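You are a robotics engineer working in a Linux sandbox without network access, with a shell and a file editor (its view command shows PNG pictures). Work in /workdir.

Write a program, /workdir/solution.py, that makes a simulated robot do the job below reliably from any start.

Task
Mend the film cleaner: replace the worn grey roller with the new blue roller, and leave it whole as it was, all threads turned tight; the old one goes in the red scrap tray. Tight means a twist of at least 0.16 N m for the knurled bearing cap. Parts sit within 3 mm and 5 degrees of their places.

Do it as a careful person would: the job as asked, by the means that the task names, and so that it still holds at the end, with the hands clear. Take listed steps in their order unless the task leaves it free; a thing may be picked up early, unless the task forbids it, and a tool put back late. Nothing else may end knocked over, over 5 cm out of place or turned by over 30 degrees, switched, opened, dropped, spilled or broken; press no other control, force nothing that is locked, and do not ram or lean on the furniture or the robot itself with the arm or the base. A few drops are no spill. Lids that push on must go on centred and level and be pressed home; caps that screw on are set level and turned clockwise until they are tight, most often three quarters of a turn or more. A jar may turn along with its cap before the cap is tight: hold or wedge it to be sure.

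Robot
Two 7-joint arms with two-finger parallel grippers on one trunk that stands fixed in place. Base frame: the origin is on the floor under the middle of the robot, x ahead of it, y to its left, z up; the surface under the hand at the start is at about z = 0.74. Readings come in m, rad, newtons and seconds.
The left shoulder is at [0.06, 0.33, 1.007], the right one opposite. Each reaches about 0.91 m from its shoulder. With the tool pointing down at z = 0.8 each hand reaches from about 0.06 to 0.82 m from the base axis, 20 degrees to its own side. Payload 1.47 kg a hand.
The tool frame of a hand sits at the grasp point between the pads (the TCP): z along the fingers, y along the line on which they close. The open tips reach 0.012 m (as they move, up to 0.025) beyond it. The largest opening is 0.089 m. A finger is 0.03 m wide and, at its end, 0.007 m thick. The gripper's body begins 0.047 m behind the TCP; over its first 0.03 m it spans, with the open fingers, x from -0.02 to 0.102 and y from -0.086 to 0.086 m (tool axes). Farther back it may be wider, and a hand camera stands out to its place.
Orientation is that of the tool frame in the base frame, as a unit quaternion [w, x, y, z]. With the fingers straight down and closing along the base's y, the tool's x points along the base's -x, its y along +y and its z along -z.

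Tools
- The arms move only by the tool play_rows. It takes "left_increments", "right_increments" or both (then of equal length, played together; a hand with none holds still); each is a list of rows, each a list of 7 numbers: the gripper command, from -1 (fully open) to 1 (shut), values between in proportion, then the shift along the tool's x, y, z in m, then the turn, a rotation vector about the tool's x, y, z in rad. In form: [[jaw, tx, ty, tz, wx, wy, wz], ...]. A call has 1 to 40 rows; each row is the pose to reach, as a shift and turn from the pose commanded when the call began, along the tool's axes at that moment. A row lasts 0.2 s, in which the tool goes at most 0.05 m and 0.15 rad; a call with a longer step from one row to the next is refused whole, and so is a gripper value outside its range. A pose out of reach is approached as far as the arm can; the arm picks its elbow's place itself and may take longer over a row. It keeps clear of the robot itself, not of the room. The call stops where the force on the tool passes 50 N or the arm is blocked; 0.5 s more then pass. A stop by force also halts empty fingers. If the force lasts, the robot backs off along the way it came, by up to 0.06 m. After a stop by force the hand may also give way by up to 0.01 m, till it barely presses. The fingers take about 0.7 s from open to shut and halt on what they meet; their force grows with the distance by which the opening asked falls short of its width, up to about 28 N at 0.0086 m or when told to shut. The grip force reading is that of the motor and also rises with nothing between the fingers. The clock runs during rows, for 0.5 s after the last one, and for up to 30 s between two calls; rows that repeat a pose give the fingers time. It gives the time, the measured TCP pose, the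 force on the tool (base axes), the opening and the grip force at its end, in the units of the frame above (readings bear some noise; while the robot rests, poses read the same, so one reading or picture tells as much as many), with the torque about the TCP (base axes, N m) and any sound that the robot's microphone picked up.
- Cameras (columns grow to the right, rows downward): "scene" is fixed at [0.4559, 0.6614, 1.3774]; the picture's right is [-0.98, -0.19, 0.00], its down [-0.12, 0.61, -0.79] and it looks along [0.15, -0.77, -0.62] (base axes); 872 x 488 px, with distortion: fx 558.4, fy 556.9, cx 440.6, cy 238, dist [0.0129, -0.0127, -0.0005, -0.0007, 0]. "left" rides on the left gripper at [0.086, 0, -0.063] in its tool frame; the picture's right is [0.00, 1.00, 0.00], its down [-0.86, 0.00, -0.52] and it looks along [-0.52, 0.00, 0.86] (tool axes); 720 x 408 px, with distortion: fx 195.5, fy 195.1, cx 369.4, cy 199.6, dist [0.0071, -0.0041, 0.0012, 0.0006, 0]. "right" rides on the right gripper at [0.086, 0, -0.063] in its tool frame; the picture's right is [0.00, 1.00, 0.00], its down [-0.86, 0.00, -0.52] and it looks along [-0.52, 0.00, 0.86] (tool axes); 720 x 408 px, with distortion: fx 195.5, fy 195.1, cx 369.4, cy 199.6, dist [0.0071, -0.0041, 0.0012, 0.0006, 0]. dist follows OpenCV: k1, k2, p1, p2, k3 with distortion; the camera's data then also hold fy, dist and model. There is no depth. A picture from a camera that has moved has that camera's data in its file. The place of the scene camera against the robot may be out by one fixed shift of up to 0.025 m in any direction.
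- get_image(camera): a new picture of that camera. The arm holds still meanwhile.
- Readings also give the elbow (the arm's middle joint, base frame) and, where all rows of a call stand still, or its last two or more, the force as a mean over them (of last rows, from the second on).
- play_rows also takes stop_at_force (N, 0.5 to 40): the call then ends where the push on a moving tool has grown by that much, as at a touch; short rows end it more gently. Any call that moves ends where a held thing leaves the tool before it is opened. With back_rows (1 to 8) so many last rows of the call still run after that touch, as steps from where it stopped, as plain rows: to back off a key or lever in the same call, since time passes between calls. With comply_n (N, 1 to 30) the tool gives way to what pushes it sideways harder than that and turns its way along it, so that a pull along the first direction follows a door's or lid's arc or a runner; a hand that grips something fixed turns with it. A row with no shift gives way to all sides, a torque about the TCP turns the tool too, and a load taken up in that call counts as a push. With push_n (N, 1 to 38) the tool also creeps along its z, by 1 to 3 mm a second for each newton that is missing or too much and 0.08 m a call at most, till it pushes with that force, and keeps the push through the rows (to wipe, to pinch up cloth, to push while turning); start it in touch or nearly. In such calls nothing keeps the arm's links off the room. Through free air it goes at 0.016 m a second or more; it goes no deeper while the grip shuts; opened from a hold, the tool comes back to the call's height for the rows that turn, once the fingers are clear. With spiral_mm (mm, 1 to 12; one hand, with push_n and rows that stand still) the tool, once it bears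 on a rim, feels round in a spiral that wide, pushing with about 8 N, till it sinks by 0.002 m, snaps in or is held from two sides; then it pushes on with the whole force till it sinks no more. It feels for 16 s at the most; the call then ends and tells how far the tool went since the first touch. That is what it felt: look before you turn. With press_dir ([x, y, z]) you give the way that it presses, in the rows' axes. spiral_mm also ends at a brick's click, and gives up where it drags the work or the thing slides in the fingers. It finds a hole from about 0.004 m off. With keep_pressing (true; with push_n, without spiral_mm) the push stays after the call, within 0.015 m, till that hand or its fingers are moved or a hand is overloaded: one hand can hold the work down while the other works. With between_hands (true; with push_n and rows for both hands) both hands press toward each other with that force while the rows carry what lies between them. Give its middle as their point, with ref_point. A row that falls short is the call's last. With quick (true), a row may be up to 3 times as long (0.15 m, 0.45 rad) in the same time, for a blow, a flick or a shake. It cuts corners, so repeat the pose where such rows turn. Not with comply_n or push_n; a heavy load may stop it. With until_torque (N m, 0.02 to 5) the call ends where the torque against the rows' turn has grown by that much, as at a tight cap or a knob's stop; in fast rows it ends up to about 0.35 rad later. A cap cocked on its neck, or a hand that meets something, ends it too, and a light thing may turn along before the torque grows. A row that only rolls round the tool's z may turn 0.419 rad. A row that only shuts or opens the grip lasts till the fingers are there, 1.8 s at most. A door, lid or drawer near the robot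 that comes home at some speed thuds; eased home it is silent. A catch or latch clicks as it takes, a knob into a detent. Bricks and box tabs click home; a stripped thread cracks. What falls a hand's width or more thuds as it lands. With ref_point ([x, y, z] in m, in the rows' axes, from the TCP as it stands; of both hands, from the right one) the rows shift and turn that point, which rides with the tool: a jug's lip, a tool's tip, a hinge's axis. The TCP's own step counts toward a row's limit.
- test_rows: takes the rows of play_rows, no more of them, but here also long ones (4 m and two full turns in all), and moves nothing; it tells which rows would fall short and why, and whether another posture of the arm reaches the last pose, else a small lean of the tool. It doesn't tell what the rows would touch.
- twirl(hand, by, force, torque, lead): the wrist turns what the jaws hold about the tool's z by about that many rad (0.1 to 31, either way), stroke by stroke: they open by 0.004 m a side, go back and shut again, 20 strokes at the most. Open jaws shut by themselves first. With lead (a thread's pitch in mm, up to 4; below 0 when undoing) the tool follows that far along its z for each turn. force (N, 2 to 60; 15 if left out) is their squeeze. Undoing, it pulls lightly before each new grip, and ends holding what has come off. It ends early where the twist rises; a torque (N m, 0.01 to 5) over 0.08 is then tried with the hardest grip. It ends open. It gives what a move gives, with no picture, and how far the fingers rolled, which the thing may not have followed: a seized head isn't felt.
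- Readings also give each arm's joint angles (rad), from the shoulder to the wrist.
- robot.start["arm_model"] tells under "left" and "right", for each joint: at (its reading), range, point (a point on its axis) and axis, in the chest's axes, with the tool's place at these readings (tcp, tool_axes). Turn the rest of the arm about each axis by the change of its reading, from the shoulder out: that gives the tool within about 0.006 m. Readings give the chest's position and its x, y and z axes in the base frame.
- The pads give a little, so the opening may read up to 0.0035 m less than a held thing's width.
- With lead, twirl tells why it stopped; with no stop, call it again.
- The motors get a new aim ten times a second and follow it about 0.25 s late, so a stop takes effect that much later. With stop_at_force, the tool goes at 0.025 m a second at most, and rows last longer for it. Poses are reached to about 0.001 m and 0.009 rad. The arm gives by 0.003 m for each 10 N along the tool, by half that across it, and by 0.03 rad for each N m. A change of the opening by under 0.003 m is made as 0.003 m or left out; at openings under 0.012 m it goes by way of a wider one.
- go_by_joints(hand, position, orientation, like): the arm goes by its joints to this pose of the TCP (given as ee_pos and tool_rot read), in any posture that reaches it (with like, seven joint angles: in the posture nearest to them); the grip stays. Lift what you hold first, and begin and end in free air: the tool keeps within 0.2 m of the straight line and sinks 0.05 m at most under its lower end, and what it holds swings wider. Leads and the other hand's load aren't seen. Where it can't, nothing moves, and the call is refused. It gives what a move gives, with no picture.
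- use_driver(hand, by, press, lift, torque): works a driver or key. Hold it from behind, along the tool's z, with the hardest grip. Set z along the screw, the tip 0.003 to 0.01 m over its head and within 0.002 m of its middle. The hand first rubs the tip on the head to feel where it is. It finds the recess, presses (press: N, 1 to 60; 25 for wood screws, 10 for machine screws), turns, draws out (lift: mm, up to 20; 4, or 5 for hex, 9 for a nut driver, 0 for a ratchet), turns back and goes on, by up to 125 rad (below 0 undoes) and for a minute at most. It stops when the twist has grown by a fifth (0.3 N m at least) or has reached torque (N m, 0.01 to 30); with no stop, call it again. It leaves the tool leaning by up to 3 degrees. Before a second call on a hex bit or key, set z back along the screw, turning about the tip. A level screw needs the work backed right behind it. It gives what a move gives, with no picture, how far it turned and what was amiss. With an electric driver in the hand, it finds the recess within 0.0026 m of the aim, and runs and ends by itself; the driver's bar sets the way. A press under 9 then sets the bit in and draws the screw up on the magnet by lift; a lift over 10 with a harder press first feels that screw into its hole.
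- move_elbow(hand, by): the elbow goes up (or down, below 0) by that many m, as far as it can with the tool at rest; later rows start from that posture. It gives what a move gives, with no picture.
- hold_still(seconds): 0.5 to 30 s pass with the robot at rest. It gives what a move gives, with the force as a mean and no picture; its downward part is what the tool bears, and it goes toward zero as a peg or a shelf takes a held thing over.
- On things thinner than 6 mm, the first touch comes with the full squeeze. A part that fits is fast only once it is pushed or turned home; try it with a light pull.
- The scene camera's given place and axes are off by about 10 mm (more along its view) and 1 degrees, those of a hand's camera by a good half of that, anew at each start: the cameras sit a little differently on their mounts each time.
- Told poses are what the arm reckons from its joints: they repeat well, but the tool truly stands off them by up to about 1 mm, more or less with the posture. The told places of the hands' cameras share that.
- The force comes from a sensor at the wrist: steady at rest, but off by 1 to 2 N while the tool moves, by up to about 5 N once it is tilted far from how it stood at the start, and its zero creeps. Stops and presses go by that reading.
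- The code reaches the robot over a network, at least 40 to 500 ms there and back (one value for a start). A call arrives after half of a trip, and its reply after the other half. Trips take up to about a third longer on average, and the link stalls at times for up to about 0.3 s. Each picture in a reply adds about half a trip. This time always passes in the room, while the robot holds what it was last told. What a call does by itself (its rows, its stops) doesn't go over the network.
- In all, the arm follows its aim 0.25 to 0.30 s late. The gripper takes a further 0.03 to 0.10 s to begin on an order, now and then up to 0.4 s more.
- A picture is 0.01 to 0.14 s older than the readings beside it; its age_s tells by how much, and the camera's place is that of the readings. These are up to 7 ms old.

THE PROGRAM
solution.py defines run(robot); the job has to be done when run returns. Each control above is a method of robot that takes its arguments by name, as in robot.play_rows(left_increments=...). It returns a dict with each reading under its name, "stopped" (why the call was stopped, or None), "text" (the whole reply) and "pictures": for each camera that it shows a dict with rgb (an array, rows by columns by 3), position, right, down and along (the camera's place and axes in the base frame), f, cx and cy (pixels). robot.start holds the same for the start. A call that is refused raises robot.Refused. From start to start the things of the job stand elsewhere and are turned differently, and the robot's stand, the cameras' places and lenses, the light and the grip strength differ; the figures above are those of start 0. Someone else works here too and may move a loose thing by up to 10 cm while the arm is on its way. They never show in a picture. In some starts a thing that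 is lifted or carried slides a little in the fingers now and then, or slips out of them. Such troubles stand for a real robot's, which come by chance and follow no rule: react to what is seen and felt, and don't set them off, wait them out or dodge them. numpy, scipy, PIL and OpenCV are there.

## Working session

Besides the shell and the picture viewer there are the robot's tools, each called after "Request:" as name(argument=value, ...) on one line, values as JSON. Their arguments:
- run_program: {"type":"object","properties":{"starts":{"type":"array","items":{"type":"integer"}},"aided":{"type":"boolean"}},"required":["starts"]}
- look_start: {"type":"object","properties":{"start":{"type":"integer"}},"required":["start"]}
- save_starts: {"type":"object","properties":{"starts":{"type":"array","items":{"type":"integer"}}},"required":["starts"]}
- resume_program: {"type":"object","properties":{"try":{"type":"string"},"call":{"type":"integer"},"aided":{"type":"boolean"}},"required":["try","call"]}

Start 0 reads:
time: 0.0
left_ee_pos: [0.4237, 0.1879, 1.0481]
left_tool_rot: [0.0, -0.001, 1.0, 0.0]
left_ft_force: [0.0, 0.0, 0.0]
left_torque: [0.0, 0.0, 0.0]
left_width: 0.0887
left_grip_force: 0.0
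left_joint angles: [1.201, -0.408, -0.688, 2.107, -0.26, 1.365, -2.531]
left_elbow: [0.062, 0.4161, 1.2919]
right_ee_pos: [0.428, -0.1758, 1.0176]
right_tool_rot: [0.0, 0.0, 1.0, 0.0]
right_ft_force: [0.0, 0.0, 0.0]
right_torque: [0.0, 0.0, 0.0]
right_width: 0.0887
right_grip_force: 0.1
right_joint angles: [1.433, -0.447, -0.878, 2.155, -0.353, 1.3, -2.436]
right_elbow: [0.087, -0.4311, 1.2859]
chest position: [0.0001, 0.0002, 1.0069]
chest axes: [[1.0, -0.0002, 0.0], [0.0002, 1.0, 0.0], [0.0, 0.0, 1.0]]
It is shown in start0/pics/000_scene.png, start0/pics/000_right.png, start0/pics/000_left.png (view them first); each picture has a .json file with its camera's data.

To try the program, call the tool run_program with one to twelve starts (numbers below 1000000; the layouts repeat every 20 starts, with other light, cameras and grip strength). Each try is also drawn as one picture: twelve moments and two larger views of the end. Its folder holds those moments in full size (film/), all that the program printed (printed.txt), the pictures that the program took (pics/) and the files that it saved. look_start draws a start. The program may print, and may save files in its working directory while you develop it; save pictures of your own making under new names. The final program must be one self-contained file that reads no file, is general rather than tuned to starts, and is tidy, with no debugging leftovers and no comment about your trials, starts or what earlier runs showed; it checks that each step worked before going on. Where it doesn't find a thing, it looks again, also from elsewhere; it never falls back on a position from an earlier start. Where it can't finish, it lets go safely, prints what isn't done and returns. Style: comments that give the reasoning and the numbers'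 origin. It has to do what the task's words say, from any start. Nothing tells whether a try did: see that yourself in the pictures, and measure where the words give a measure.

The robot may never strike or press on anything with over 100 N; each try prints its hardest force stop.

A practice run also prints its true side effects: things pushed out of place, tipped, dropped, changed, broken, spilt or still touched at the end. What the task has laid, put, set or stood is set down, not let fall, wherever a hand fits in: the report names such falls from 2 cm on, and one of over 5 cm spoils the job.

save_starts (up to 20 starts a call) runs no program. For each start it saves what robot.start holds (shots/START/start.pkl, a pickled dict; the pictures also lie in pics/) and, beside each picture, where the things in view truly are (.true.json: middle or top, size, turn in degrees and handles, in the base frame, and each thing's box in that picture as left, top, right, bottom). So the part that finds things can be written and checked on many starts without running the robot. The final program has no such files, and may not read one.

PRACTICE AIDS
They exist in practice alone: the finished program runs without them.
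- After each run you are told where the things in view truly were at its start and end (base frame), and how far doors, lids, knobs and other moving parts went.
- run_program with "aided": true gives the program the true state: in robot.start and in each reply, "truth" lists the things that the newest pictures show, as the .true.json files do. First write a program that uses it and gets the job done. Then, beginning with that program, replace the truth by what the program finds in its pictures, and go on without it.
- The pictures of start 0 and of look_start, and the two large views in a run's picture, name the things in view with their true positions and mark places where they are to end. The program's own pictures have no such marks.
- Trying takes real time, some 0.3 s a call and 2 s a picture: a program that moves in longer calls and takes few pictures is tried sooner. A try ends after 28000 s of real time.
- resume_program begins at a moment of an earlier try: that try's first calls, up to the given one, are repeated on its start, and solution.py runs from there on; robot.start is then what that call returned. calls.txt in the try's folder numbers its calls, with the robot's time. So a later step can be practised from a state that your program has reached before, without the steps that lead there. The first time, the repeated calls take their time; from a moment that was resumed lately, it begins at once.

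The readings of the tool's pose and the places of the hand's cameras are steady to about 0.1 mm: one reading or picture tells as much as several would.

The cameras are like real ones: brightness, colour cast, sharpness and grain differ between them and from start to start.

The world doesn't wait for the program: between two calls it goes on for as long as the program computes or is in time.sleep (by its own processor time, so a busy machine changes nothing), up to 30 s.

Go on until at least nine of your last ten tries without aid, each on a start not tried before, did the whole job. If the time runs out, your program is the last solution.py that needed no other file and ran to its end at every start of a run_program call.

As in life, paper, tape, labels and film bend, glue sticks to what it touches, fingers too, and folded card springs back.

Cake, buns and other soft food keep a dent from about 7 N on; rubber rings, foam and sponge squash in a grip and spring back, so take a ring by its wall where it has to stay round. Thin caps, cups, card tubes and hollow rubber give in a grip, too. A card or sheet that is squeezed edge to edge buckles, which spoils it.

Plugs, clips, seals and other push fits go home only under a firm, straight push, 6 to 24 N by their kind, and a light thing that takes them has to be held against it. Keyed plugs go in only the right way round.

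```bash
cd /workdir; ls -laR . | head -50; for f in start0/pics/*.json; do echo $f; cat $f; echo; done; nproc; free -g; python3 -V
```

```text
.:
total 16
drwxr-xr-x  4 agent agent 4096 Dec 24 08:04 .
drwxr-xr-x 22 root  root  4096 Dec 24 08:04 ..
drwxr-xr-x  2 agent agent 4096 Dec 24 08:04 pics
drwxr-xr-x  3 agent agent 4096 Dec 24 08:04 start0

./pics:
total 8
drwxr-xr-x 2 agent agent 4096 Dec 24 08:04 .
drwxr-xr-x 4 agent agent 4096 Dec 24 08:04 ..

./start0:
total 12
drwxr-xr-x 3 agent agent 4096 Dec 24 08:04 .
drwxr-xr-x 4 agent agent 4096 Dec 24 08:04 ..
drwxr-xr-x 2 agent agent 4096 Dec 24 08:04 pics

./start0/pics:
total 1216
drwxr-xr-x 2 agent agent   4096 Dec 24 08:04 .
drwxr-xr-x 3 agent agent   4096 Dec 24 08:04 ..
-rw-r--r-- 1 agent agent    275 Jan  1  1970 000_left.json
-rw-r--r-- 1 agent agent 377867 Jan  1  1970 000_left.png
-rw-r--r-- 1 agent agent    274 Jan  1  1970 000_right.json
-rw-r--r-- 1 agent agent 301309 Jan  1  1970 000_right.png
-rw-r--r-- 1 agent agent    278 Jan  1  1970 000_scene.json
-rw-r--r-- 1 agent agent 539584 Jan  1  1970 000_scene.png
start0/pics/000_left.json
{"position": [0.3375, 0.1865, 1.1107], "right": [-0.0006, 1.0, -0.0026], "down": [0.8561, 0.0018, 0.5168], "along": [0.5168, -0.0019, -0.8561], "f": 195.5, "cx": 369.4, "cy": 199.6, "fy": 195.1, "dist": [0.0071, -0.0041, 0.0012, 0.0006, 0], "model": "radial", "age_s": 0.045}
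start0/pics/000_right.json
{"position": [0.3422, -0.1755, 1.0781], "right": [0.0005, 1.0, -0.0029], "down": [0.8562, 0.001, 0.5168], "along": [0.5168, -0.0027, -0.8562], "f": 195.5, "cx": 369.4, "cy": 199.6, "fy": 195.1, "dist": [0.0071, -0.0041, 0.0012, 0.0006, 0], "model": "radial", "age_s": 0.027}
start0/pics/000_scene.json
{"position": [0.4559, 0.6614, 1.3774], "right": [-0.9819, -0.1892, 0.0], "down": [-0.1172, 0.6083, -0.785], "along": [0.1485, -0.7708, -0.6195], "f": 558.4, "cx": 440.6, "cy": 238.0, "fy": 556.9, "dist": [0.0129, -0.0127, -0.0005, -0.0007, 0], "model": "radial", "age_s": 0.044}
2
               total        used        free      shared  buff/cache   available
Mem:               3           0           3           0           0           3
Swap:              0           0           0
Python 3.13.15
```

View /workdir/start0/pics/000_scene.png

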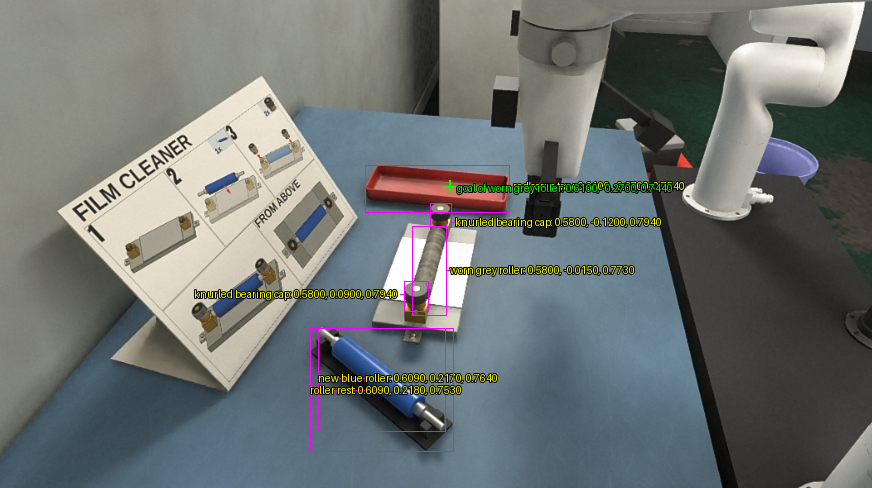

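View /workdir/start0/pics/000_right.png

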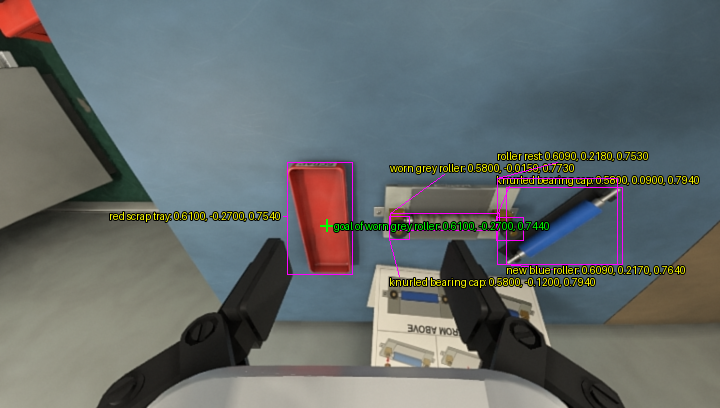

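View /workdir/start0/pics/000_left.png

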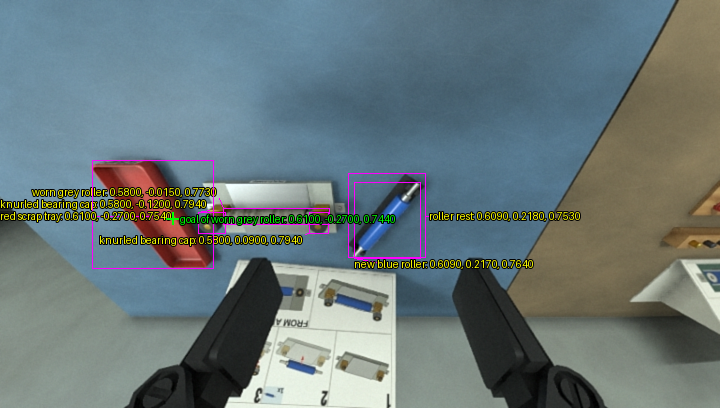

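Request:
save_starts(starts=[0,1,2,3,4,5,6,7,8,9,10,11,12,13,14,15,16,17,18,19])

```text
shots/0: start.pkl, pics/000_scene.true.json, pics/000_right.true.json, pics/000_left.true.json
shots/1: start.pkl, pics/000_scene.true.json, pics/000_right.true.json, pics/000_left.true.json
shots/2: start.pkl, pics/000_scene.true.json, pics/000_right.true.json, pics/000_left.true.json
shots/3: start.pkl, pics/000_scene.true.json, pics/000_right.true.json, pics/000_left.true.json
shots/4: start.pkl, pics/000_scene.true.json, pics/000_right.true.json, pics/000_left.true.json
shots/5: start.pkl, pics/000_scene.true.json, pics/000_right.true.json, pics/000_left.true.json
shots/6: start.pkl, pics/000_scene.true.json, pics/000_right.true.json, pics/000_left.true.json
shots/7: start.pkl, pics/000_scene.true.json, pics/000_right.true.json, pics/000_left.true.json
shots/8: start.pkl, pics/000_scene.true.json, pics/000_right.true.json, pics/000_left.true.json
shots/9: start.pkl, pics/000_scene.true.json, pics/000_right.true.json, pics/000_left.true.json
shots/10: start.pkl, pics/000_scene.true.json, pics/000_right.true.json, pics/000_left.true.json
shots/11: start.pkl, pics/000_scene.true.json, pics/000_right.true.json, pics/000_left.true.json
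shots/12: start.pkl, pics/000_scene.true.json, pics/000_right.true.json, pics/000_left.true.json
shots/13: start.pkl, pics/000_scene.true.json, pics/000_right.true.json, pics/000_left.true.json
shots/14: start.pkl, pics/000_scene.true.json, pics/000_right.true.json, pics/000_left.true.json
shots/15: start.pkl, pics/000_scene.true.json, pics/000_right.true.json, pics/000_left.true.json
shots/16: start.pkl, pics/000_scene.true.json, pics/000_right.true.json, pics/000_left.true.json
shots/17: start.pkl, pics/000_scene.true.json, pics/000_right.true.json, pics/000_left.true.json
shots/18: start.pkl, pics/000_scene.true.json, pics/000_right.true.json, pics/000_left.true.json
shots/19: start.pkl, pics/000_scene.true.json, pics/000_right.true.json, pics/000_left.true.json
```

```bash
cd /workdir; ls -R shots/0; cat shots/0/pics/000_scene.true.json; echo; python3 -c "
import pickle,numpy as np
d=pickle.load(open('shots/0/start.pkl','rb'))
for k,v in d.items():
    if k=='pictures':
        for c,p in v.items():
            print(c,{a:(b.shape if a=='rgb' else b) for a,b in p.items()})
    else: print(repr(k),v)
"; pip list 2>/dev/null
```

```text
shots/0:
pics
start.pkl

shots/0/pics:
000_left.json
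000_left.png
000_left.true.json
000_right.json
000_right.png
000_right.true.json
000_scene.json
000_scene.png
000_scene.true.json
{"time_s": 0.0, "things": [{"name": "new blue roller", "centre": [0.609, 0.217, 0.764], "size": [0.238, 0.032, 0.032], "yaw": -33.0, "tilt": 15, "foot_top_z": [0.744, 0.783], "box": [318, 328, 445, 431]}, {"name": "knurled bearing cap", "centre": [0.58, 0.09, 0.794], "size": [0.035, 0.035, 0.03], "yaw": -90.0, "tilt": 0, "foot_top_z": [0.779, 0.809], "box": [404, 281, 428, 311]}, {"name": "knurled bearing cap", "centre": [0.58, -0.12, 0.794], "size": [0.035, 0.035, 0.03], "yaw": -90.0, "tilt": 0, "foot_top_z": [0.779, 0.809], "box": [430, 203, 451, 227]}, {"name": "worn grey roller", "centre": [0.58, -0.015, 0.773], "size": [0.238, 0.032, 0.032], "yaw": -90.0, "tilt": 0, "foot_top_z": [0.757, 0.789], "box": [412, 226, 446, 315]}, {"name": "red scrap tray", "top": [0.61, -0.27, 0.744], "size": [0.27, 0.09], "yaw": 180.0}, {"name": "red scrap tray", "centre": [0.61, -0.27, 0.754], "size": [0.28, 0.1, 0.028], "yaw": 180.0, "tilt": 0, "foot_top_z": [0.74, 0.768], "box": [365, 165, 509, 212]}, {"name": "roller rest", "centre": [0.609, 0.218, 0.753], "size": [0.23, 0.05, 0.026], "yaw": -33.0, "tilt": 0, "foot_top_z": [0.74, 0.766], "box": [310, 328, 453, 451]}]}
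'stopped' None
'text' time: 0.0
left_ee_pos: [0.4237, 0.1879, 1.0481]
left_tool_rot: [0.0, -0.001, 1.0, 0.0]
left_ft_force: [0.0, 0.0, 0.0]
left_torque: [0.0, 0.0, 0.0]
left_width: 0.0887
left_grip_force: 0.0
left_joint angles: [1.201, -0.408, -0.688, 2.107, -0.26, 1.365, -2.531]
left_elbow: [0.062, 0.4161, 1.2919]
right_ee_pos: [0.428, -0.1758, 1.0176]
right_tool_rot: [0.0, 0.0, 1.0, 0.0]
right_ft_force: [0.0, 0.0, 0.0]
right_torque: [0.0, 0.0, 0.0]
right_width: 0.0887
right_grip_force: 0.1
right_joint angles: [1.433, -0.447, -0.878, 2.155, -0.353, 1.3, -2.436]
right_elbow: [0.087, -0.4311, 1.2859]
chest position: [0.0001, 0.0002, 1.0069]
chest axes: [[1.0, -0.0002, 0.0], [0.0002, 1.0, 0.0], [0.0, 0.0, 1.0]]
'time' 0.0
'left_ee_pos' [0.4237, 0.1879, 1.0481]
'left_tool_rot' [0.0, -0.001, 1.0, 0.0]
'left_ft_force' [0.0, 0.0, 0.0]
'left_torque' [0.0, 0.0, 0.0]
'left_width' 0.0887
'left_grip_force' 0.0
'left_joint angles' [1.201, -0.408, -0.688, 2.107, -0.26, 1.365, -2.531]
'left_elbow' [0.062, 0.4161, 1.2919]
'right_ee_pos' [0.428, -0.1758, 1.0176]
'right_tool_rot' [0.0, 0.0, 1.0, 0.0]
'right_ft_force' [0.0, 0.0, 0.0]
'right_torque' [0.0, 0.0, 0.0]
'right_width' 0.0887
'right_grip_force' 0.1
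'right_joint angles' [1.433, -0.447, -0.878, 2.155, -0.353, 1.3, -2.436]
'right_elbow' [0.087, -0.4311, 1.2859]
'chest position' [0.0001, 0.0002, 1.0069]
'chest axes' [[1.0, -0.0002, 0.0], [0.0002, 1.0, 0.0], [0.0, 0.0, 1.0]]
scene {'position': array([0.4559, 0.6614, 1.3774]), 'right': array([-0.9819, -0.1892,  0.    ]), 'down': array([-0.1172,  0.6083, -0.785 ]), 'along': array([ 0.1485, -0.7708, -0.6195]), 'f': 558.4, 'cx': 440.6, 'cy': 238.0, 'fy': 556.9, 'dist': array([ 0.0129, -0.0127, -0.0005, -0.0007,  0.    ]), 'model': 'radial', 'age_s': 0.044, 'rgb': (488, 872, 3)}
right {'position': array([ 0.3422, -0.1755,  1.0781]), 'right': array([ 5.0e-04,  1.0e+00, -2.9e-03]), 'down': array([0.8562, 0.001 , 0.5168]), 'along': array([ 0.5168, -0.0027, -0.8562]), 'f': 195.5, 'cx': 369.4, 'cy': 199.6, 'fy': 195.1, 'dist': array([ 0.0071, -0.0041,  0.0012,  0.0006,  0.    ]), 'model': 'radial', 'age_s': 0.027, 'rgb': (408, 720, 3)}
left {'position': array([0.3375, 0.1865, 1.1107]), 'right': array([-6.0e-04,  1.0e+00, -2.6e-03]), 'down': array([0.8561, 0.0018, 0.5168]), 'along': array([ 0.5168, -0.0019, -0.8561]), 'f': 195.5, 'cx': 369.4, 'cy': 199.6, 'fy': 195.1, 'dist': array([ 0.0071, -0.0041,  0.0012,  0.0006,  0.    ]), 'model': 'radial', 'age_s': 0.045, 'rgb': (408, 720, 3)}
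'arm_model' {'left': {'at': [1.20044, -0.40841, -0.68714, 2.10749, -0.26005, 1.36432, -2.53073], 'range': [[-3.05433, 3.05433], [-2.02458, 2.05949], [-3.05433, 3.05433], [-0.05236, 3.15905], [-3.05433, 3.05433], [-1.65806, 3.10669], [-3.05433, 3.05433]], 'point': [[0.06, 0.33, 0.0], [0.06, 0.33, 0.0], [0.0179, 0.4385, 0.2689], [0.0624, 0.4158, 0.285], [0.3613, 0.2314, 0.288], [0.3613, 0.2314, 0.288], [0.4235, 0.1879, 0.1909]], 'axis': [[0.0, 0.0, -1.0], [0.9322, 0.3619, 0.0], [0.1437, -0.3702, -0.9178], [0.51, 0.8225, -0.2519], [-0.8024, 0.5604, 0.2054], [0.5725, 0.8199, -0.0002], [0.0005, -0.0001, 1.0]], 'slides': [False, False, False, False, False, False, False], 'tcp': [0.4234, 0.1879, 0.0411], 'tool_axes': [[-1.0, -0.0012, 0.0005], [-0.0012, 1.0, 0.0001], [-0.0005, 0.0001, -1.0]]}, 'right': {'at': [1.43361, -0.44733, -0.87773, 2.15566, -0.35238, 1.30044, -2.43631], 'range': [[-3.05433, 3.05433], [-2.02458, 2.05949], [-3.05433, 3.05433], [-0.05236, 3.15905], [-3.05433, 3.05433], [-1.65806, 3.10669], [-3.05433, 3.05433]], 'point': [[0.06, -0.33, 0.0], [0.06, -0.33, 0.0], [0.0427, -0.4555, 0.2642], [0.0868, -0.4311, 0.2787], [0.3703, -0.2249, 0.2572], [0.3703, -0.2249, 0.2572], [0.4281, -0.1757, 0.1602]], 'axis': [[0.0, 0.0, 1.0], [-0.9906, 0.1368, 0.0], [-0.0592, -0.4285, 0.9016], [-0.5381, 0.7744, 0.3327], [0.7337, 0.6247, -0.2673], [-0.6482, 0.7615, 0.0002], [-0.0003, 0.0, -1.0]], 'slides': [False, False, False, False, False, False, False], 'tcp': [0.4281, -0.1757, 0.0104], 'tool_axes': [[-1.0, 0.0, 0.0003], [0.0, 1.0, 0.0], [-0.0003, 0.0, -1.0]]}}
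```

```bash
cd /workdir; mkdir -p w; python3 -c "
import pickle,numpy as np
from PIL import Image
for g in range(0,20,4):
    ims=[pickle.load(open(f'shots/{i}/start.pkl','rb'))['pictures']['scene']['rgb'] for i in range(g,g+4)]
    Image.fromarray(np.vstack([np.hstack(ims[:2]),np.hstack(ims[2:])])).save(f'w/sc{g}.png')
im=Image.fromarray(pickle.load(open(f'shots/0/start.pkl','rb'))['pictures']['scene']['rgb'])
im.crop((50,60,530,470)).resize((1440,1230),Image.LANCZOS).save('w/z0.png')
"
```

```text
(no output)
```

View /workdir/w/z0.png

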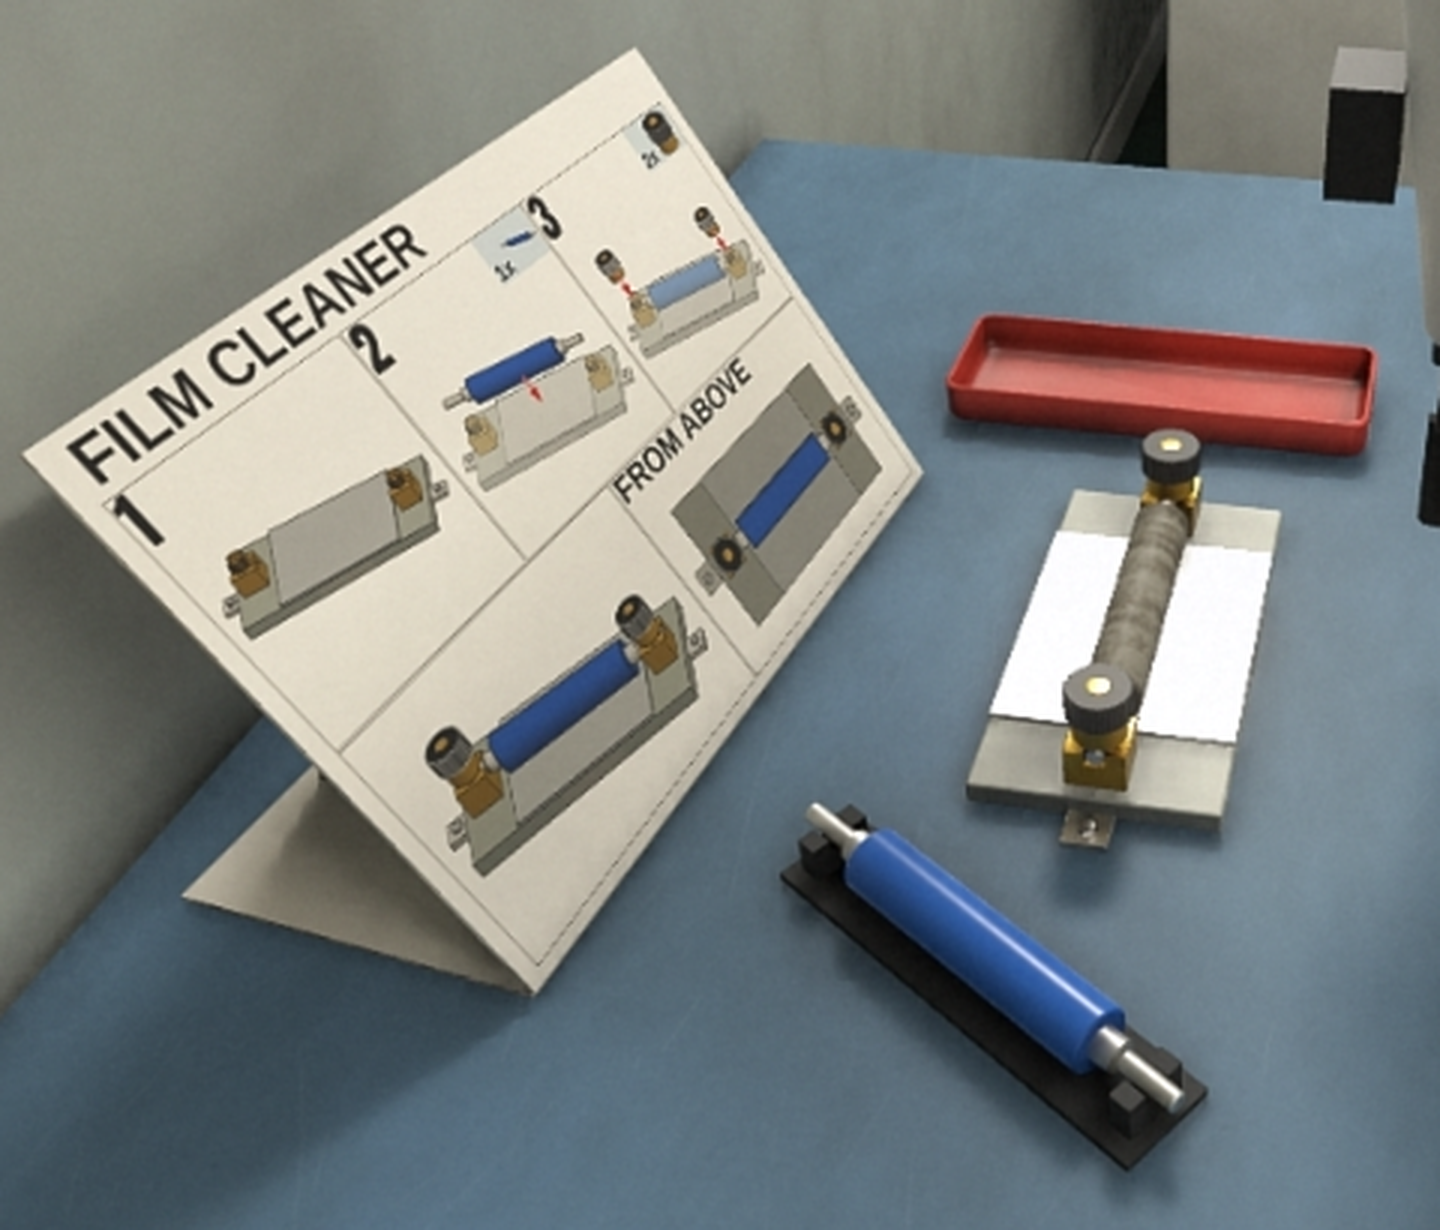

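View /workdir/w/sc0.png

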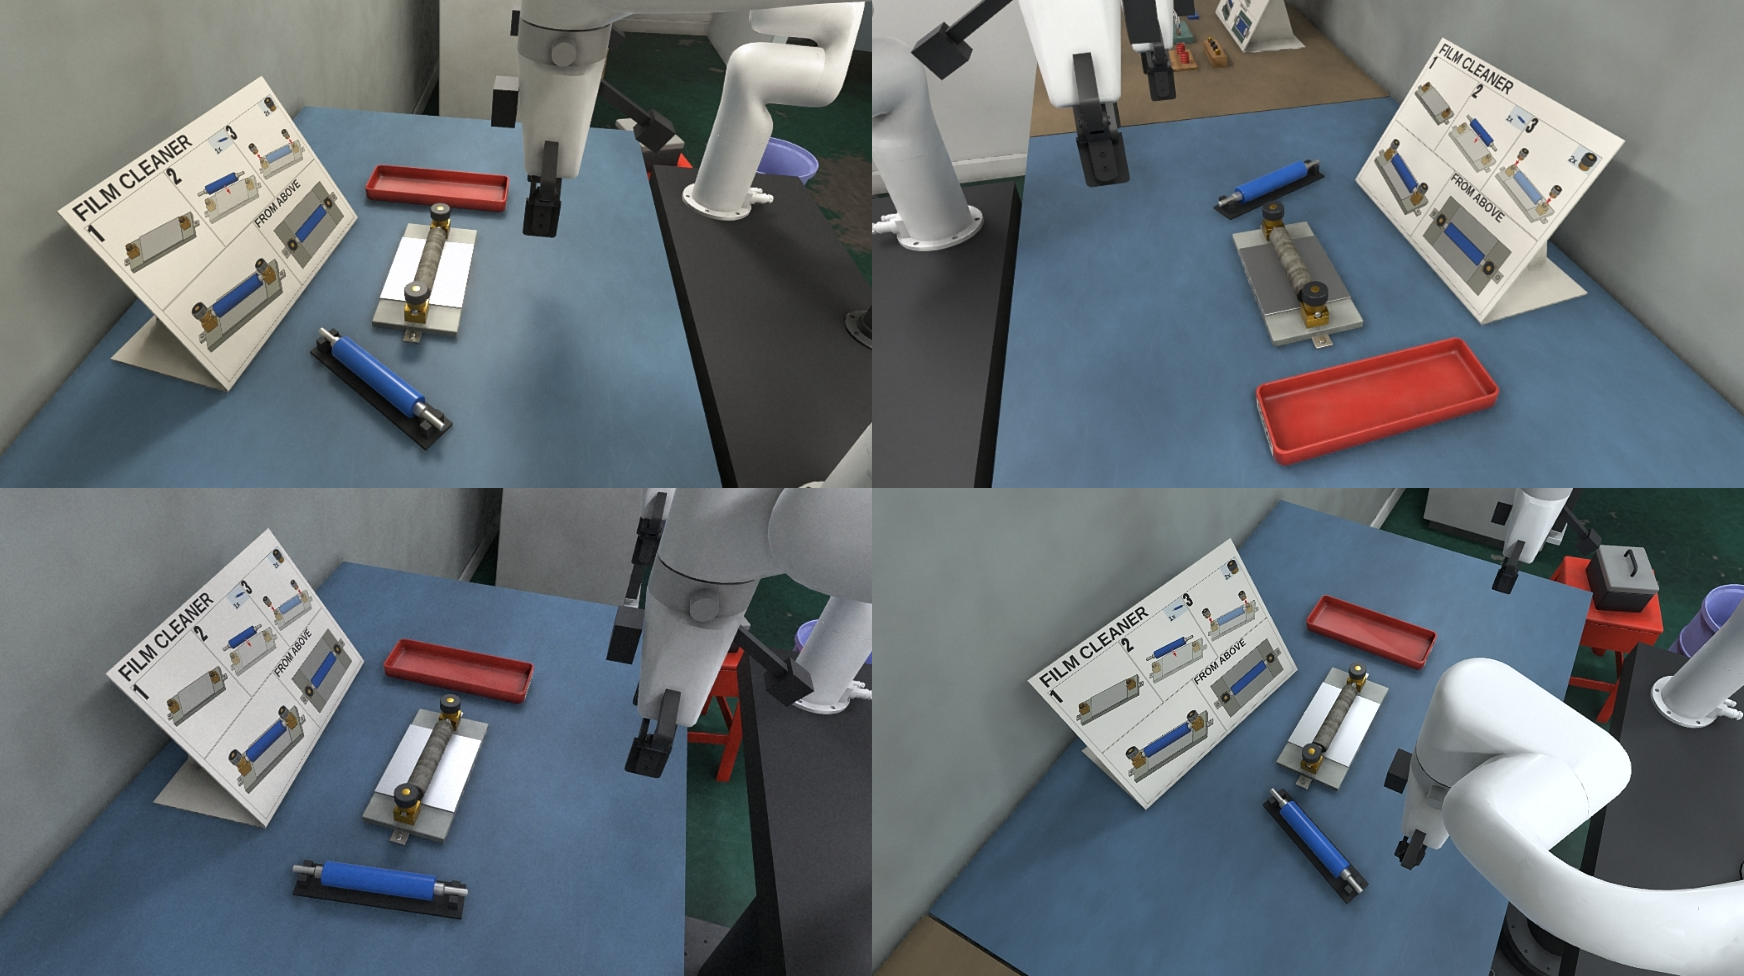

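View /workdir/w/sc4.png

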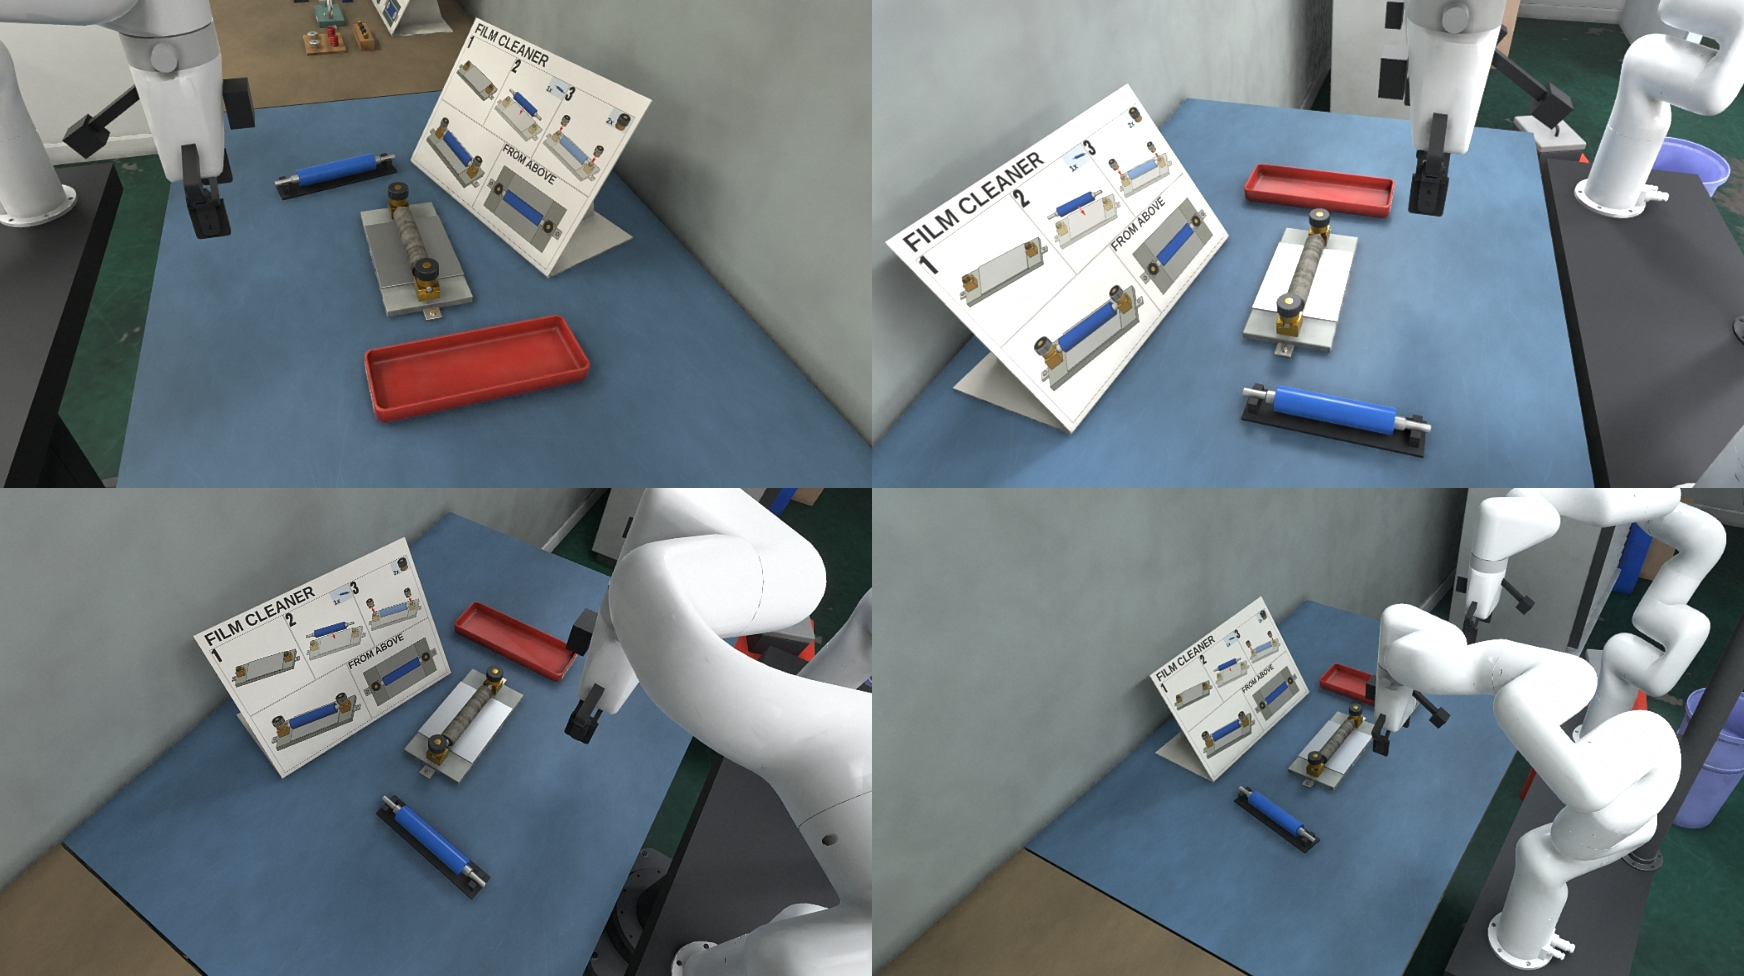

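```bash
cd /workdir; cat > w/lay.py <<'E'
import json,pickle,sys
for i in map(int,sys.argv[1:]):
    d=pickle.load(open(f'shots/{i}/start.pkl','rb'))
    seen={}
    for c in ['scene','left','right']:
        for t in json.load(open(f'shots/{i}/pics/000_{c}.true.json'))['things']:
            if 'centre' in t: seen[(t['name'],tuple(t['centre']))]=t
    print(i,'L',d['left_ee_pos'],'R',d['right_ee_pos'],'cam',d['pictures']['scene']['position'], round(d['pictures']['left']['f']))
    print('    '+' | '.join(f"{k[0].split()[-2] if k[0].endswith('roller') else k[0].split()[-1]} {t['centre']} {t['yaw']:.0f}"+(f" {t['size']}" if i<3 else '') for k,t in sorted(seen.items())))
E
python3 w/lay.py $(seq 0 19); python3 - <<'E'
import json
s=set()
for i in range(20):
    for t in json.load(open(f'/workdir/shots/{i}/pics/000_scene.true.json'))['things']:
        s.add((t['name'],tuple(t['size'])))
print(s)
E
```

```text
0 L [0.4237, 0.1879, 1.0481] R [0.428, -0.1758, 1.0176] cam [0.4559 0.6614 1.3774] 196
    cap [0.58, -0.12, 0.794] -90 [0.035, 0.035, 0.03] | cap [0.58, 0.09, 0.794] -90 [0.035, 0.035, 0.03] | blue [0.609, 0.217, 0.764] -33 [0.238, 0.032, 0.032] | tray [0.61, -0.27, 0.754] 180 [0.28, 0.1, 0.028] | rest [0.609, 0.218, 0.753] -33 [0.23, 0.05, 0.026] | grey [0.58, -0.015, 0.773] -90 [0.238, 0.032, 0.032]
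1 L [0.4307, 0.1694, 1.0268] R [0.3576, -0.1612, 1.1017] cam [ 0.3675 -0.6307  1.3379] 196
    cap [0.58, -0.07, 0.794] -90 [0.035, 0.035, 0.03] | cap [0.58, 0.14, 0.794] -90 [0.035, 0.035, 0.03] | blue [0.618, 0.289, 0.764] 25 [0.238, 0.032, 0.032] | tray [0.61, -0.22, 0.754] 180 [0.28, 0.1, 0.028] | rest [0.618, 0.29, 0.753] 25 [0.23, 0.05, 0.026] | grey [0.58, 0.035, 0.773] -90 [0.238, 0.032, 0.032]
2 L [0.404, 0.2264, 1.0511] R [0.43, -0.171, 1.0591] cam [0.4605 0.6625 1.4288] 196
    cap [0.68, -0.02, 0.794] -90 [0.035, 0.035, 0.03] | cap [0.68, 0.19, 0.794] -90 [0.035, 0.035, 0.03] | blue [0.675, 0.31, 0.764] 9 [0.238, 0.032, 0.032] | tray [0.71, -0.17, 0.754] 180 [0.28, 0.1, 0.028] | rest [0.674, 0.311, 0.753] 9 [0.23, 0.05, 0.026] | grey [0.68, 0.085, 0.773] -90 [0.238, 0.032, 0.032]
3 L [0.4642, 0.2642, 1.0003] R [0.4821, -0.2321, 1.0082] cam [0.4814 0.5014 1.5899] 196
    cap [0.68, -0.07, 0.794] -90 | cap [0.68, 0.14, 0.794] -90 | blue [0.612, 0.27, 0.764] -24 | tray [0.71, -0.22, 0.754] 180 | rest [0.613, 0.271, 0.753] -24 | grey [0.68, 0.035, 0.773] -90
4 L [0.4039, 0.226, 1.098] R [0.4375, -0.1512, 1.0167] cam [ 0.5234 -0.6792  1.366 ] 196
    cap [0.68, -0.07, 0.794] -90 | cap [0.68, 0.14, 0.794] -90 | blue [0.591, 0.295, 0.764] 12 | tray [0.71, -0.22, 0.754] 180 | rest [0.59, 0.296, 0.753] 12 | grey [0.68, 0.035, 0.773] -90
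5 L [0.4163, 0.2011, 1.0772] R [0.4449, -0.1268, 1.0281] cam [0.409  0.6944 1.3953] 196
    cap [0.58, -0.07, 0.794] -90 | cap [0.58, 0.14, 0.794] -90 | blue [0.49, 0.27, 0.764] -1 | tray [0.61, -0.22, 0.754] 180 | rest [0.49, 0.271, 0.753] -1 | grey [0.58, 0.035, 0.773] -90
6 L [0.4013, 0.2304, 1.0895] R [0.4497, -0.1095, 1.0203] cam [0.3765 0.6422 1.5808] 196
    cap [0.63, 0.03, 0.794] -90 | cap [0.63, 0.24, 0.794] -90 | blue [0.541, 0.387, 0.764] -8 | tray [0.66, -0.12, 0.754] 180 | rest [0.541, 0.389, 0.753] -8 | grey [0.63, 0.135, 0.773] -90
7 L [0.414, 0.2059, 1.0231] R [0.3702, -0.1268, 1.1032] cam [0.0458 1.1321 1.9187] 196
    cap [0.63, -0.07, 0.794] -90 | cap [0.63, 0.14, 0.794] -90 | blue [0.636, 0.309, 0.764] -12 | rest [0.636, 0.31, 0.753] -12 | grey [0.63, 0.035, 0.773] -90
8 L [0.3555, 0.1632, 1.0937] R [0.3493, -0.1775, 1.104] cam [0.3386 1.0117 1.4851] 196
    cap [0.58, -0.12, 0.794] -90 | cap [0.58, 0.09, 0.794] -90 | blue [0.614, 0.26, 0.764] 22 | rest [0.614, 0.261, 0.753] 22 | grey [0.58, -0.015, 0.773] -90
9 L [0.3858, 0.0689, 1.082] R [0.408, -0.218, 1.0815] cam [ 0.4315 -0.6605  1.4651] 196
    cap [0.58, -0.17, 0.794] -90 | cap [0.58, 0.04, 0.794] -90 | blue [0.555, 0.146, 0.764] -1 | tray [0.61, -0.32, 0.754] 180 | rest [0.555, 0.147, 0.753] -1 | grey [0.58, -0.065, 0.773] -90
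10 L [0.4449, 0.1295, 1.0481] R [0.426, -0.1805, 1.0003] cam [0.3403 0.6472 1.3975] 196
    cap [0.58, -0.12, 0.794] -90 | cap [0.58, 0.09, 0.794] -90 | leaflet [0.777, 0.031, 0.873] -92 | blue [0.506, 0.213, 0.764] 18 | tray [0.61, -0.27, 0.754] 180 | rest [0.506, 0.215, 0.753] 18 | grey [0.58, -0.015, 0.773] -90
11 L [0.4291, 0.173, 1.018] R [0.3704, -0.1259, 1.0901] cam [ 0.4489 -0.5896  1.4177] 196
    cap [0.58, -0.07, 0.794] -90 | cap [0.58, 0.14, 0.794] -90 | blue [0.643, 0.278, 0.764] -32 | tray [0.61, -0.22, 0.754] 180 | rest [0.643, 0.279, 0.753] -32 | grey [0.58, 0.035, 0.773] -90
12 L [0.4517, 0.3569, 1.0374] R [0.4599, -0.0516, 1.0088] cam [0.2692 1.0521 1.6819] 196
    cap [0.63, 0.03, 0.794] -90 | cap [0.63, 0.24, 0.794] -90 | blue [0.514, 0.394, 0.764] -7 | tray [0.66, -0.12, 0.754] 180 | rest [0.514, 0.396, 0.753] -7 | grey [0.63, 0.135, 0.773] -90
13 L [0.4317, 0.1672, 1.036] R [0.3898, -0.249, 1.0666] cam [ 0.4309 -0.6213  1.5113] 196
    cap [0.63, -0.17, 0.794] -90 | cap [0.63, 0.04, 0.794] -90 | blue [0.633, 0.189, 0.764] 32 | tray [0.66, -0.32, 0.754] 180 | rest [0.633, 0.19, 0.753] 32 | grey [0.63, -0.065, 0.773] -90
14 L [0.43, 0.1703, 1.071] R [0.4132, -0.2088, 1.0821] cam [ 0.3686 -0.6835  1.4309] 196
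    cap [0.58, -0.12, 0.794] -90 | cap [0.58, 0.09, 0.794] -90 | leaflet [0.801, 0.097, 0.873] -74 | blue [0.485, 0.228, 0.764] -3 | tray [0.61, -0.27, 0.754] 180 | rest [0.485, 0.229, 0.753] -3 | grey [0.58, -0.015, 0.773] -90
15 L [0.3804, 0.2631, 1.0923] R [0.4529, -0.0972, 1.0436] cam [0.3861 0.4484 1.5716] 196
    cap [0.63, -0.02, 0.794] -90 | cap [0.63, 0.19, 0.794] -90 | blue [0.605, 0.278, 0.764] -11 | tray [0.66, -0.17, 0.754] 180 | rest [0.606, 0.28, 0.753] -11 | grey [0.63, 0.085, 0.773] -90
16 L [0.4926, 0.4261, 1.0431] R [0.461, -0.0389, 1.0003] cam [0.0851 1.0177 1.5476] 196
    cap [0.58, 0.03, 0.794] -90 | cap [0.58, 0.24, 0.794] -90 | blue [0.618, 0.389, 0.764] -33 | tray [0.61, -0.12, 0.754] 180 | rest [0.619, 0.39, 0.753] -33 | grey [0.58, 0.135, 0.773] -90
17 L [0.4516, 0.2294, 1.0773] R [0.4274, -0.1774, 1.0014] cam [-0.0042 -1.058   1.9782] 196
    cap [0.63, -0.12, 0.794] -90 | cap [0.63, 0.09, 0.794] -90 | blue [0.573, 0.23, 0.764] -30 | tray [0.66, -0.27, 0.754] 180 | rest [0.574, 0.231, 0.753] -30 | grey [0.63, -0.015, 0.773] -90
18 L [0.3987, 0.236, 1.1039] R [0.3889, -0.0463, 1.0791] cam [0.1228 0.6078 1.5244] 196
    cap [0.58, 0.03, 0.794] -90 | cap [0.58, 0.24, 0.794] -90 | blue [0.485, 0.358, 0.764] 30 | tray [0.61, -0.12, 0.754] 180 | rest [0.484, 0.359, 0.753] 30 | grey [0.58, 0.135, 0.773] -90
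19 L [0.4374, 0.1509, 1.0196] R [0.4088, -0.2156, 1.0425] cam [0.1847 0.6996 1.1771] 196
    cap [0.58, -0.12, 0.794] -90 | cap [0.58, 0.09, 0.794] -90 | leaflet [0.786, 0.114, 0.873] -92 | blue [0.521, 0.209, 0.764] 20 | tray [0.61, -0.27, 0.754] 180 | rest [0.52, 0.21, 0.753] 20 | grey [0.58, -0.015, 0.773] -90
{('knurled bearing cap', (0.035, 0.035, 0.03)), ('leaflet', (0.42, 0.193, 0.265)), ('roller rest', (0.23, 0.05, 0.026)), ('red scrap tray', (0.27, 0.09)), ('red scrap tray', (0.28, 0.1, 0.028)), ('new blue roller', (0.238, 0.032, 0.032)), ('worn grey roller', (0.238, 0.032, 0.032))}
```

```bash
cd /workdir; python3 -c "
import pickle,numpy as np
from PIL import Image
rows=[]
for i in [2,7,14]:
    p=pickle.load(open(f'shots/{i}/start.pkl','rb'))['pictures']
    rows.append(np.hstack([p['right']['rgb'],p['left']['rgb']]))
Image.fromarray(np.vstack(rows)).save('w/h.png')
for i in range(20):
    d=pickle.load(open(f'shots/{i}/start.pkl','rb'))
    p=d['pictures']
    print(i,[ (p[c]['f'],p[c]['fy'],p[c]['cx'],p[c]['cy'],p[c]['rgb'].shape[:2]) for c in ['left','scene']], np.round(p['left']['position']-d['left_ee_pos'],4), p['left']['along'], d['left_tool_rot'], d['chest position'])
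"
```

```text
0 [(195.5, 195.1, 369.4, 199.6, (408, 720)), (558.4, 556.9, 440.6, 238.0, (488, 872))] [-0.0862 -0.0014  0.0626] [ 0.5168 -0.0019 -0.8561] [0.0, -0.001, 1.0, 0.0] [0.0001, 0.0002, 1.0069]
1 [(195.5, 195.1, 369.4, 199.6, (408, 720)), (591.2, 589.6, 440.6, 238.0, (488, 872))] [-0.0866 -0.001   0.0632] [ 5.173e-01  4.000e-04 -8.559e-01] [0.0, -0.001, 1.0, 0.0] [-0.0001, 0.0001, 1.0069]
2 [(195.5, 195.1, 369.4, 199.6, (408, 720)), (554.7, 553.2, 440.6, 238.0, (488, 872))] [-0.0871  0.001   0.0627] [ 0.5175  0.0023 -0.8557] [0.001, 0.001, 1.0, 0.001] [0.0001, -0.0, 1.0069]
3 [(195.5, 195.1, 369.4, 199.6, (408, 720)), (497.1, 495.8, 440.6, 238.0, (488, 872))] [-0.0872  0.0004  0.0627] [ 5.172e-01 -6.000e-04 -8.559e-01] [0.0, 0.0, 1.0, 0.0] [-0.0002, -0.0001, 1.007]
4 [(195.5, 195.1, 369.4, 199.6, (408, 720)), (589.6, 588.0, 440.6, 238.0, (488, 872))] [-0.0859  0.0013  0.063 ] [ 5.176e-01 -2.000e-04 -8.557e-01] [-0.001, 0.0, 1.0, 0.0] [0.0001, -0.0002, 1.007]
5 [(195.5, 195.1, 369.4, 199.6, (408, 720)), (575.5, 574.0, 440.6, 238.0, (488, 872))] [-0.0872  0.0001  0.0629] [ 0.5164  0.0016 -0.8564] [-0.001, 0.001, 1.0, 0.001] [0.0001, 0.0, 1.0069]
6 [(195.5, 195.1, 369.4, 199.6, (408, 720)), (485.2, 483.9, 440.6, 238.0, (488, 872))] [-0.086   0.0013  0.0627] [ 0.516  -0.0015 -0.8566] [0.0, 0.001, 1.0, 0.0] [-0.0001, 0.0002, 1.007]
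7 [(195.5, 195.1, 369.4, 199.6, (408, 720)), (664.2, 662.4, 440.6, 238.0, (488, 872))] [-0.0871 -0.0005  0.0628] [ 5.166e-01  8.000e-04 -8.563e-01] [0.0, 0.0, 1.0, 0.0] [0.0001, -0.0002, 1.0071]
8 [(195.5, 195.1, 369.4, 199.6, (408, 720)), (664.2, 662.4, 440.6, 238.0, (488, 872))] [-0.0872 -0.0004  0.0626] [ 0.5169  0.0022 -0.856 ] [0.0, 0.001, 1.0, 0.001] [0.0001, -0.0, 1.007]
9 [(195.5, 195.1, 369.4, 199.6, (408, 720)), (598.5, 596.9, 440.6, 238.0, (488, 872))] [-0.0852  0.0013  0.0603] [ 0.5173  0.0009 -0.8558] [0.0, -0.001, 1.0, 0.0] [0.0, -0.0001, 1.007]
10 [(195.5, 195.1, 369.4, 199.6, (408, 720)), (572.6, 571.0, 440.6, 238.0, (488, 872))] [-0.0854  0.0004  0.0627] [ 5.191e-01 -7.000e-04 -8.547e-01] [0.001, 0.001, 1.0, 0.0] [-0.0001, -0.0, 1.007]
11 [(195.5, 195.1, 369.4, 199.6, (408, 720)), (568.3, 566.8, 440.6, 238.0, (488, 872))] [-0.0856  0.0014  0.0624] [ 5.178e-01  7.000e-04 -8.555e-01] [0.0, 0.0, 1.0, 0.0] [0.0001, -0.0, 1.0069]
12 [(195.5, 195.1, 369.4, 199.6, (408, 720)), (664.2, 662.4, 440.6, 238.0, (488, 872))] [-0.0853  0.0002  0.0628] [ 0.517  -0.0009 -0.8561] [0.0, 0.0, 1.0, 0.0] [-0.0, 0.0, 1.007]
13 [(195.5, 195.1, 369.4, 199.6, (408, 720)), (577.0, 575.5, 440.6, 238.0, (488, 872))] [-0.0865  0.0013  0.0628] [ 5.164e-01  5.000e-04 -8.563e-01] [0.0, 0.0, 1.0, 0.0] [-0.0001, -0.0001, 1.0071]
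14 [(195.5, 195.1, 369.4, 199.6, (408, 720)), (608.9, 607.3, 440.6, 238.0, (488, 872))] [-0.0855  0.0007  0.0629] [ 5.153e-01  6.000e-04 -8.570e-01] [-0.001, 0.0, 1.0, 0.0] [-0.0003, 0.0, 1.0071]
15 [(195.5, 195.1, 369.4, 199.6, (408, 720)), (537.9, 536.5, 440.6, 238.0, (488, 872))] [-0.0852 -0.0004  0.0628] [ 5.168e-01 -3.000e-04 -8.561e-01] [0.0, 0.0, 1.0, 0.001] [-0.0, -0.0002, 1.007]
16 [(195.5, 195.1, 369.4, 199.6, (408, 720)), (664.2, 662.4, 440.6, 238.0, (488, 872))] [-0.085   0.0007  0.0627] [ 5.179e-01  3.000e-04 -8.554e-01] [0.0, 0.0, 1.0, 0.0] [0.0001, 0.0, 1.007]
17 [(195.5, 195.1, 369.4, 199.6, (408, 720)), (664.2, 662.4, 440.6, 238.0, (488, 872))] [-0.0849 -0.0001  0.0628] [ 5.171e-01  4.000e-04 -8.559e-01] [0.0, 0.0, 1.0, 0.0] [-0.0001, 0.0001, 1.0069]
18 [(195.5, 195.1, 369.4, 199.6, (408, 720)), (624.5, 622.8, 440.6, 238.0, (488, 872))] [-0.0853  0.      0.063 ] [ 5.185e-01  5.000e-04 -8.551e-01] [0.0, -0.001, 1.0, 0.0] [0.0001, 0.0001, 1.0071]
19 [(195.5, 195.1, 369.4, 199.6, (408, 720)), (664.2, 662.4, 440.6, 238.0, (488, 872))] [-0.0862  0.0009  0.0628] [ 0.517  -0.0014 -0.856 ] [0.0, 0.0, 1.0, 0.0] [0.0001, 0.0, 1.0069]
```

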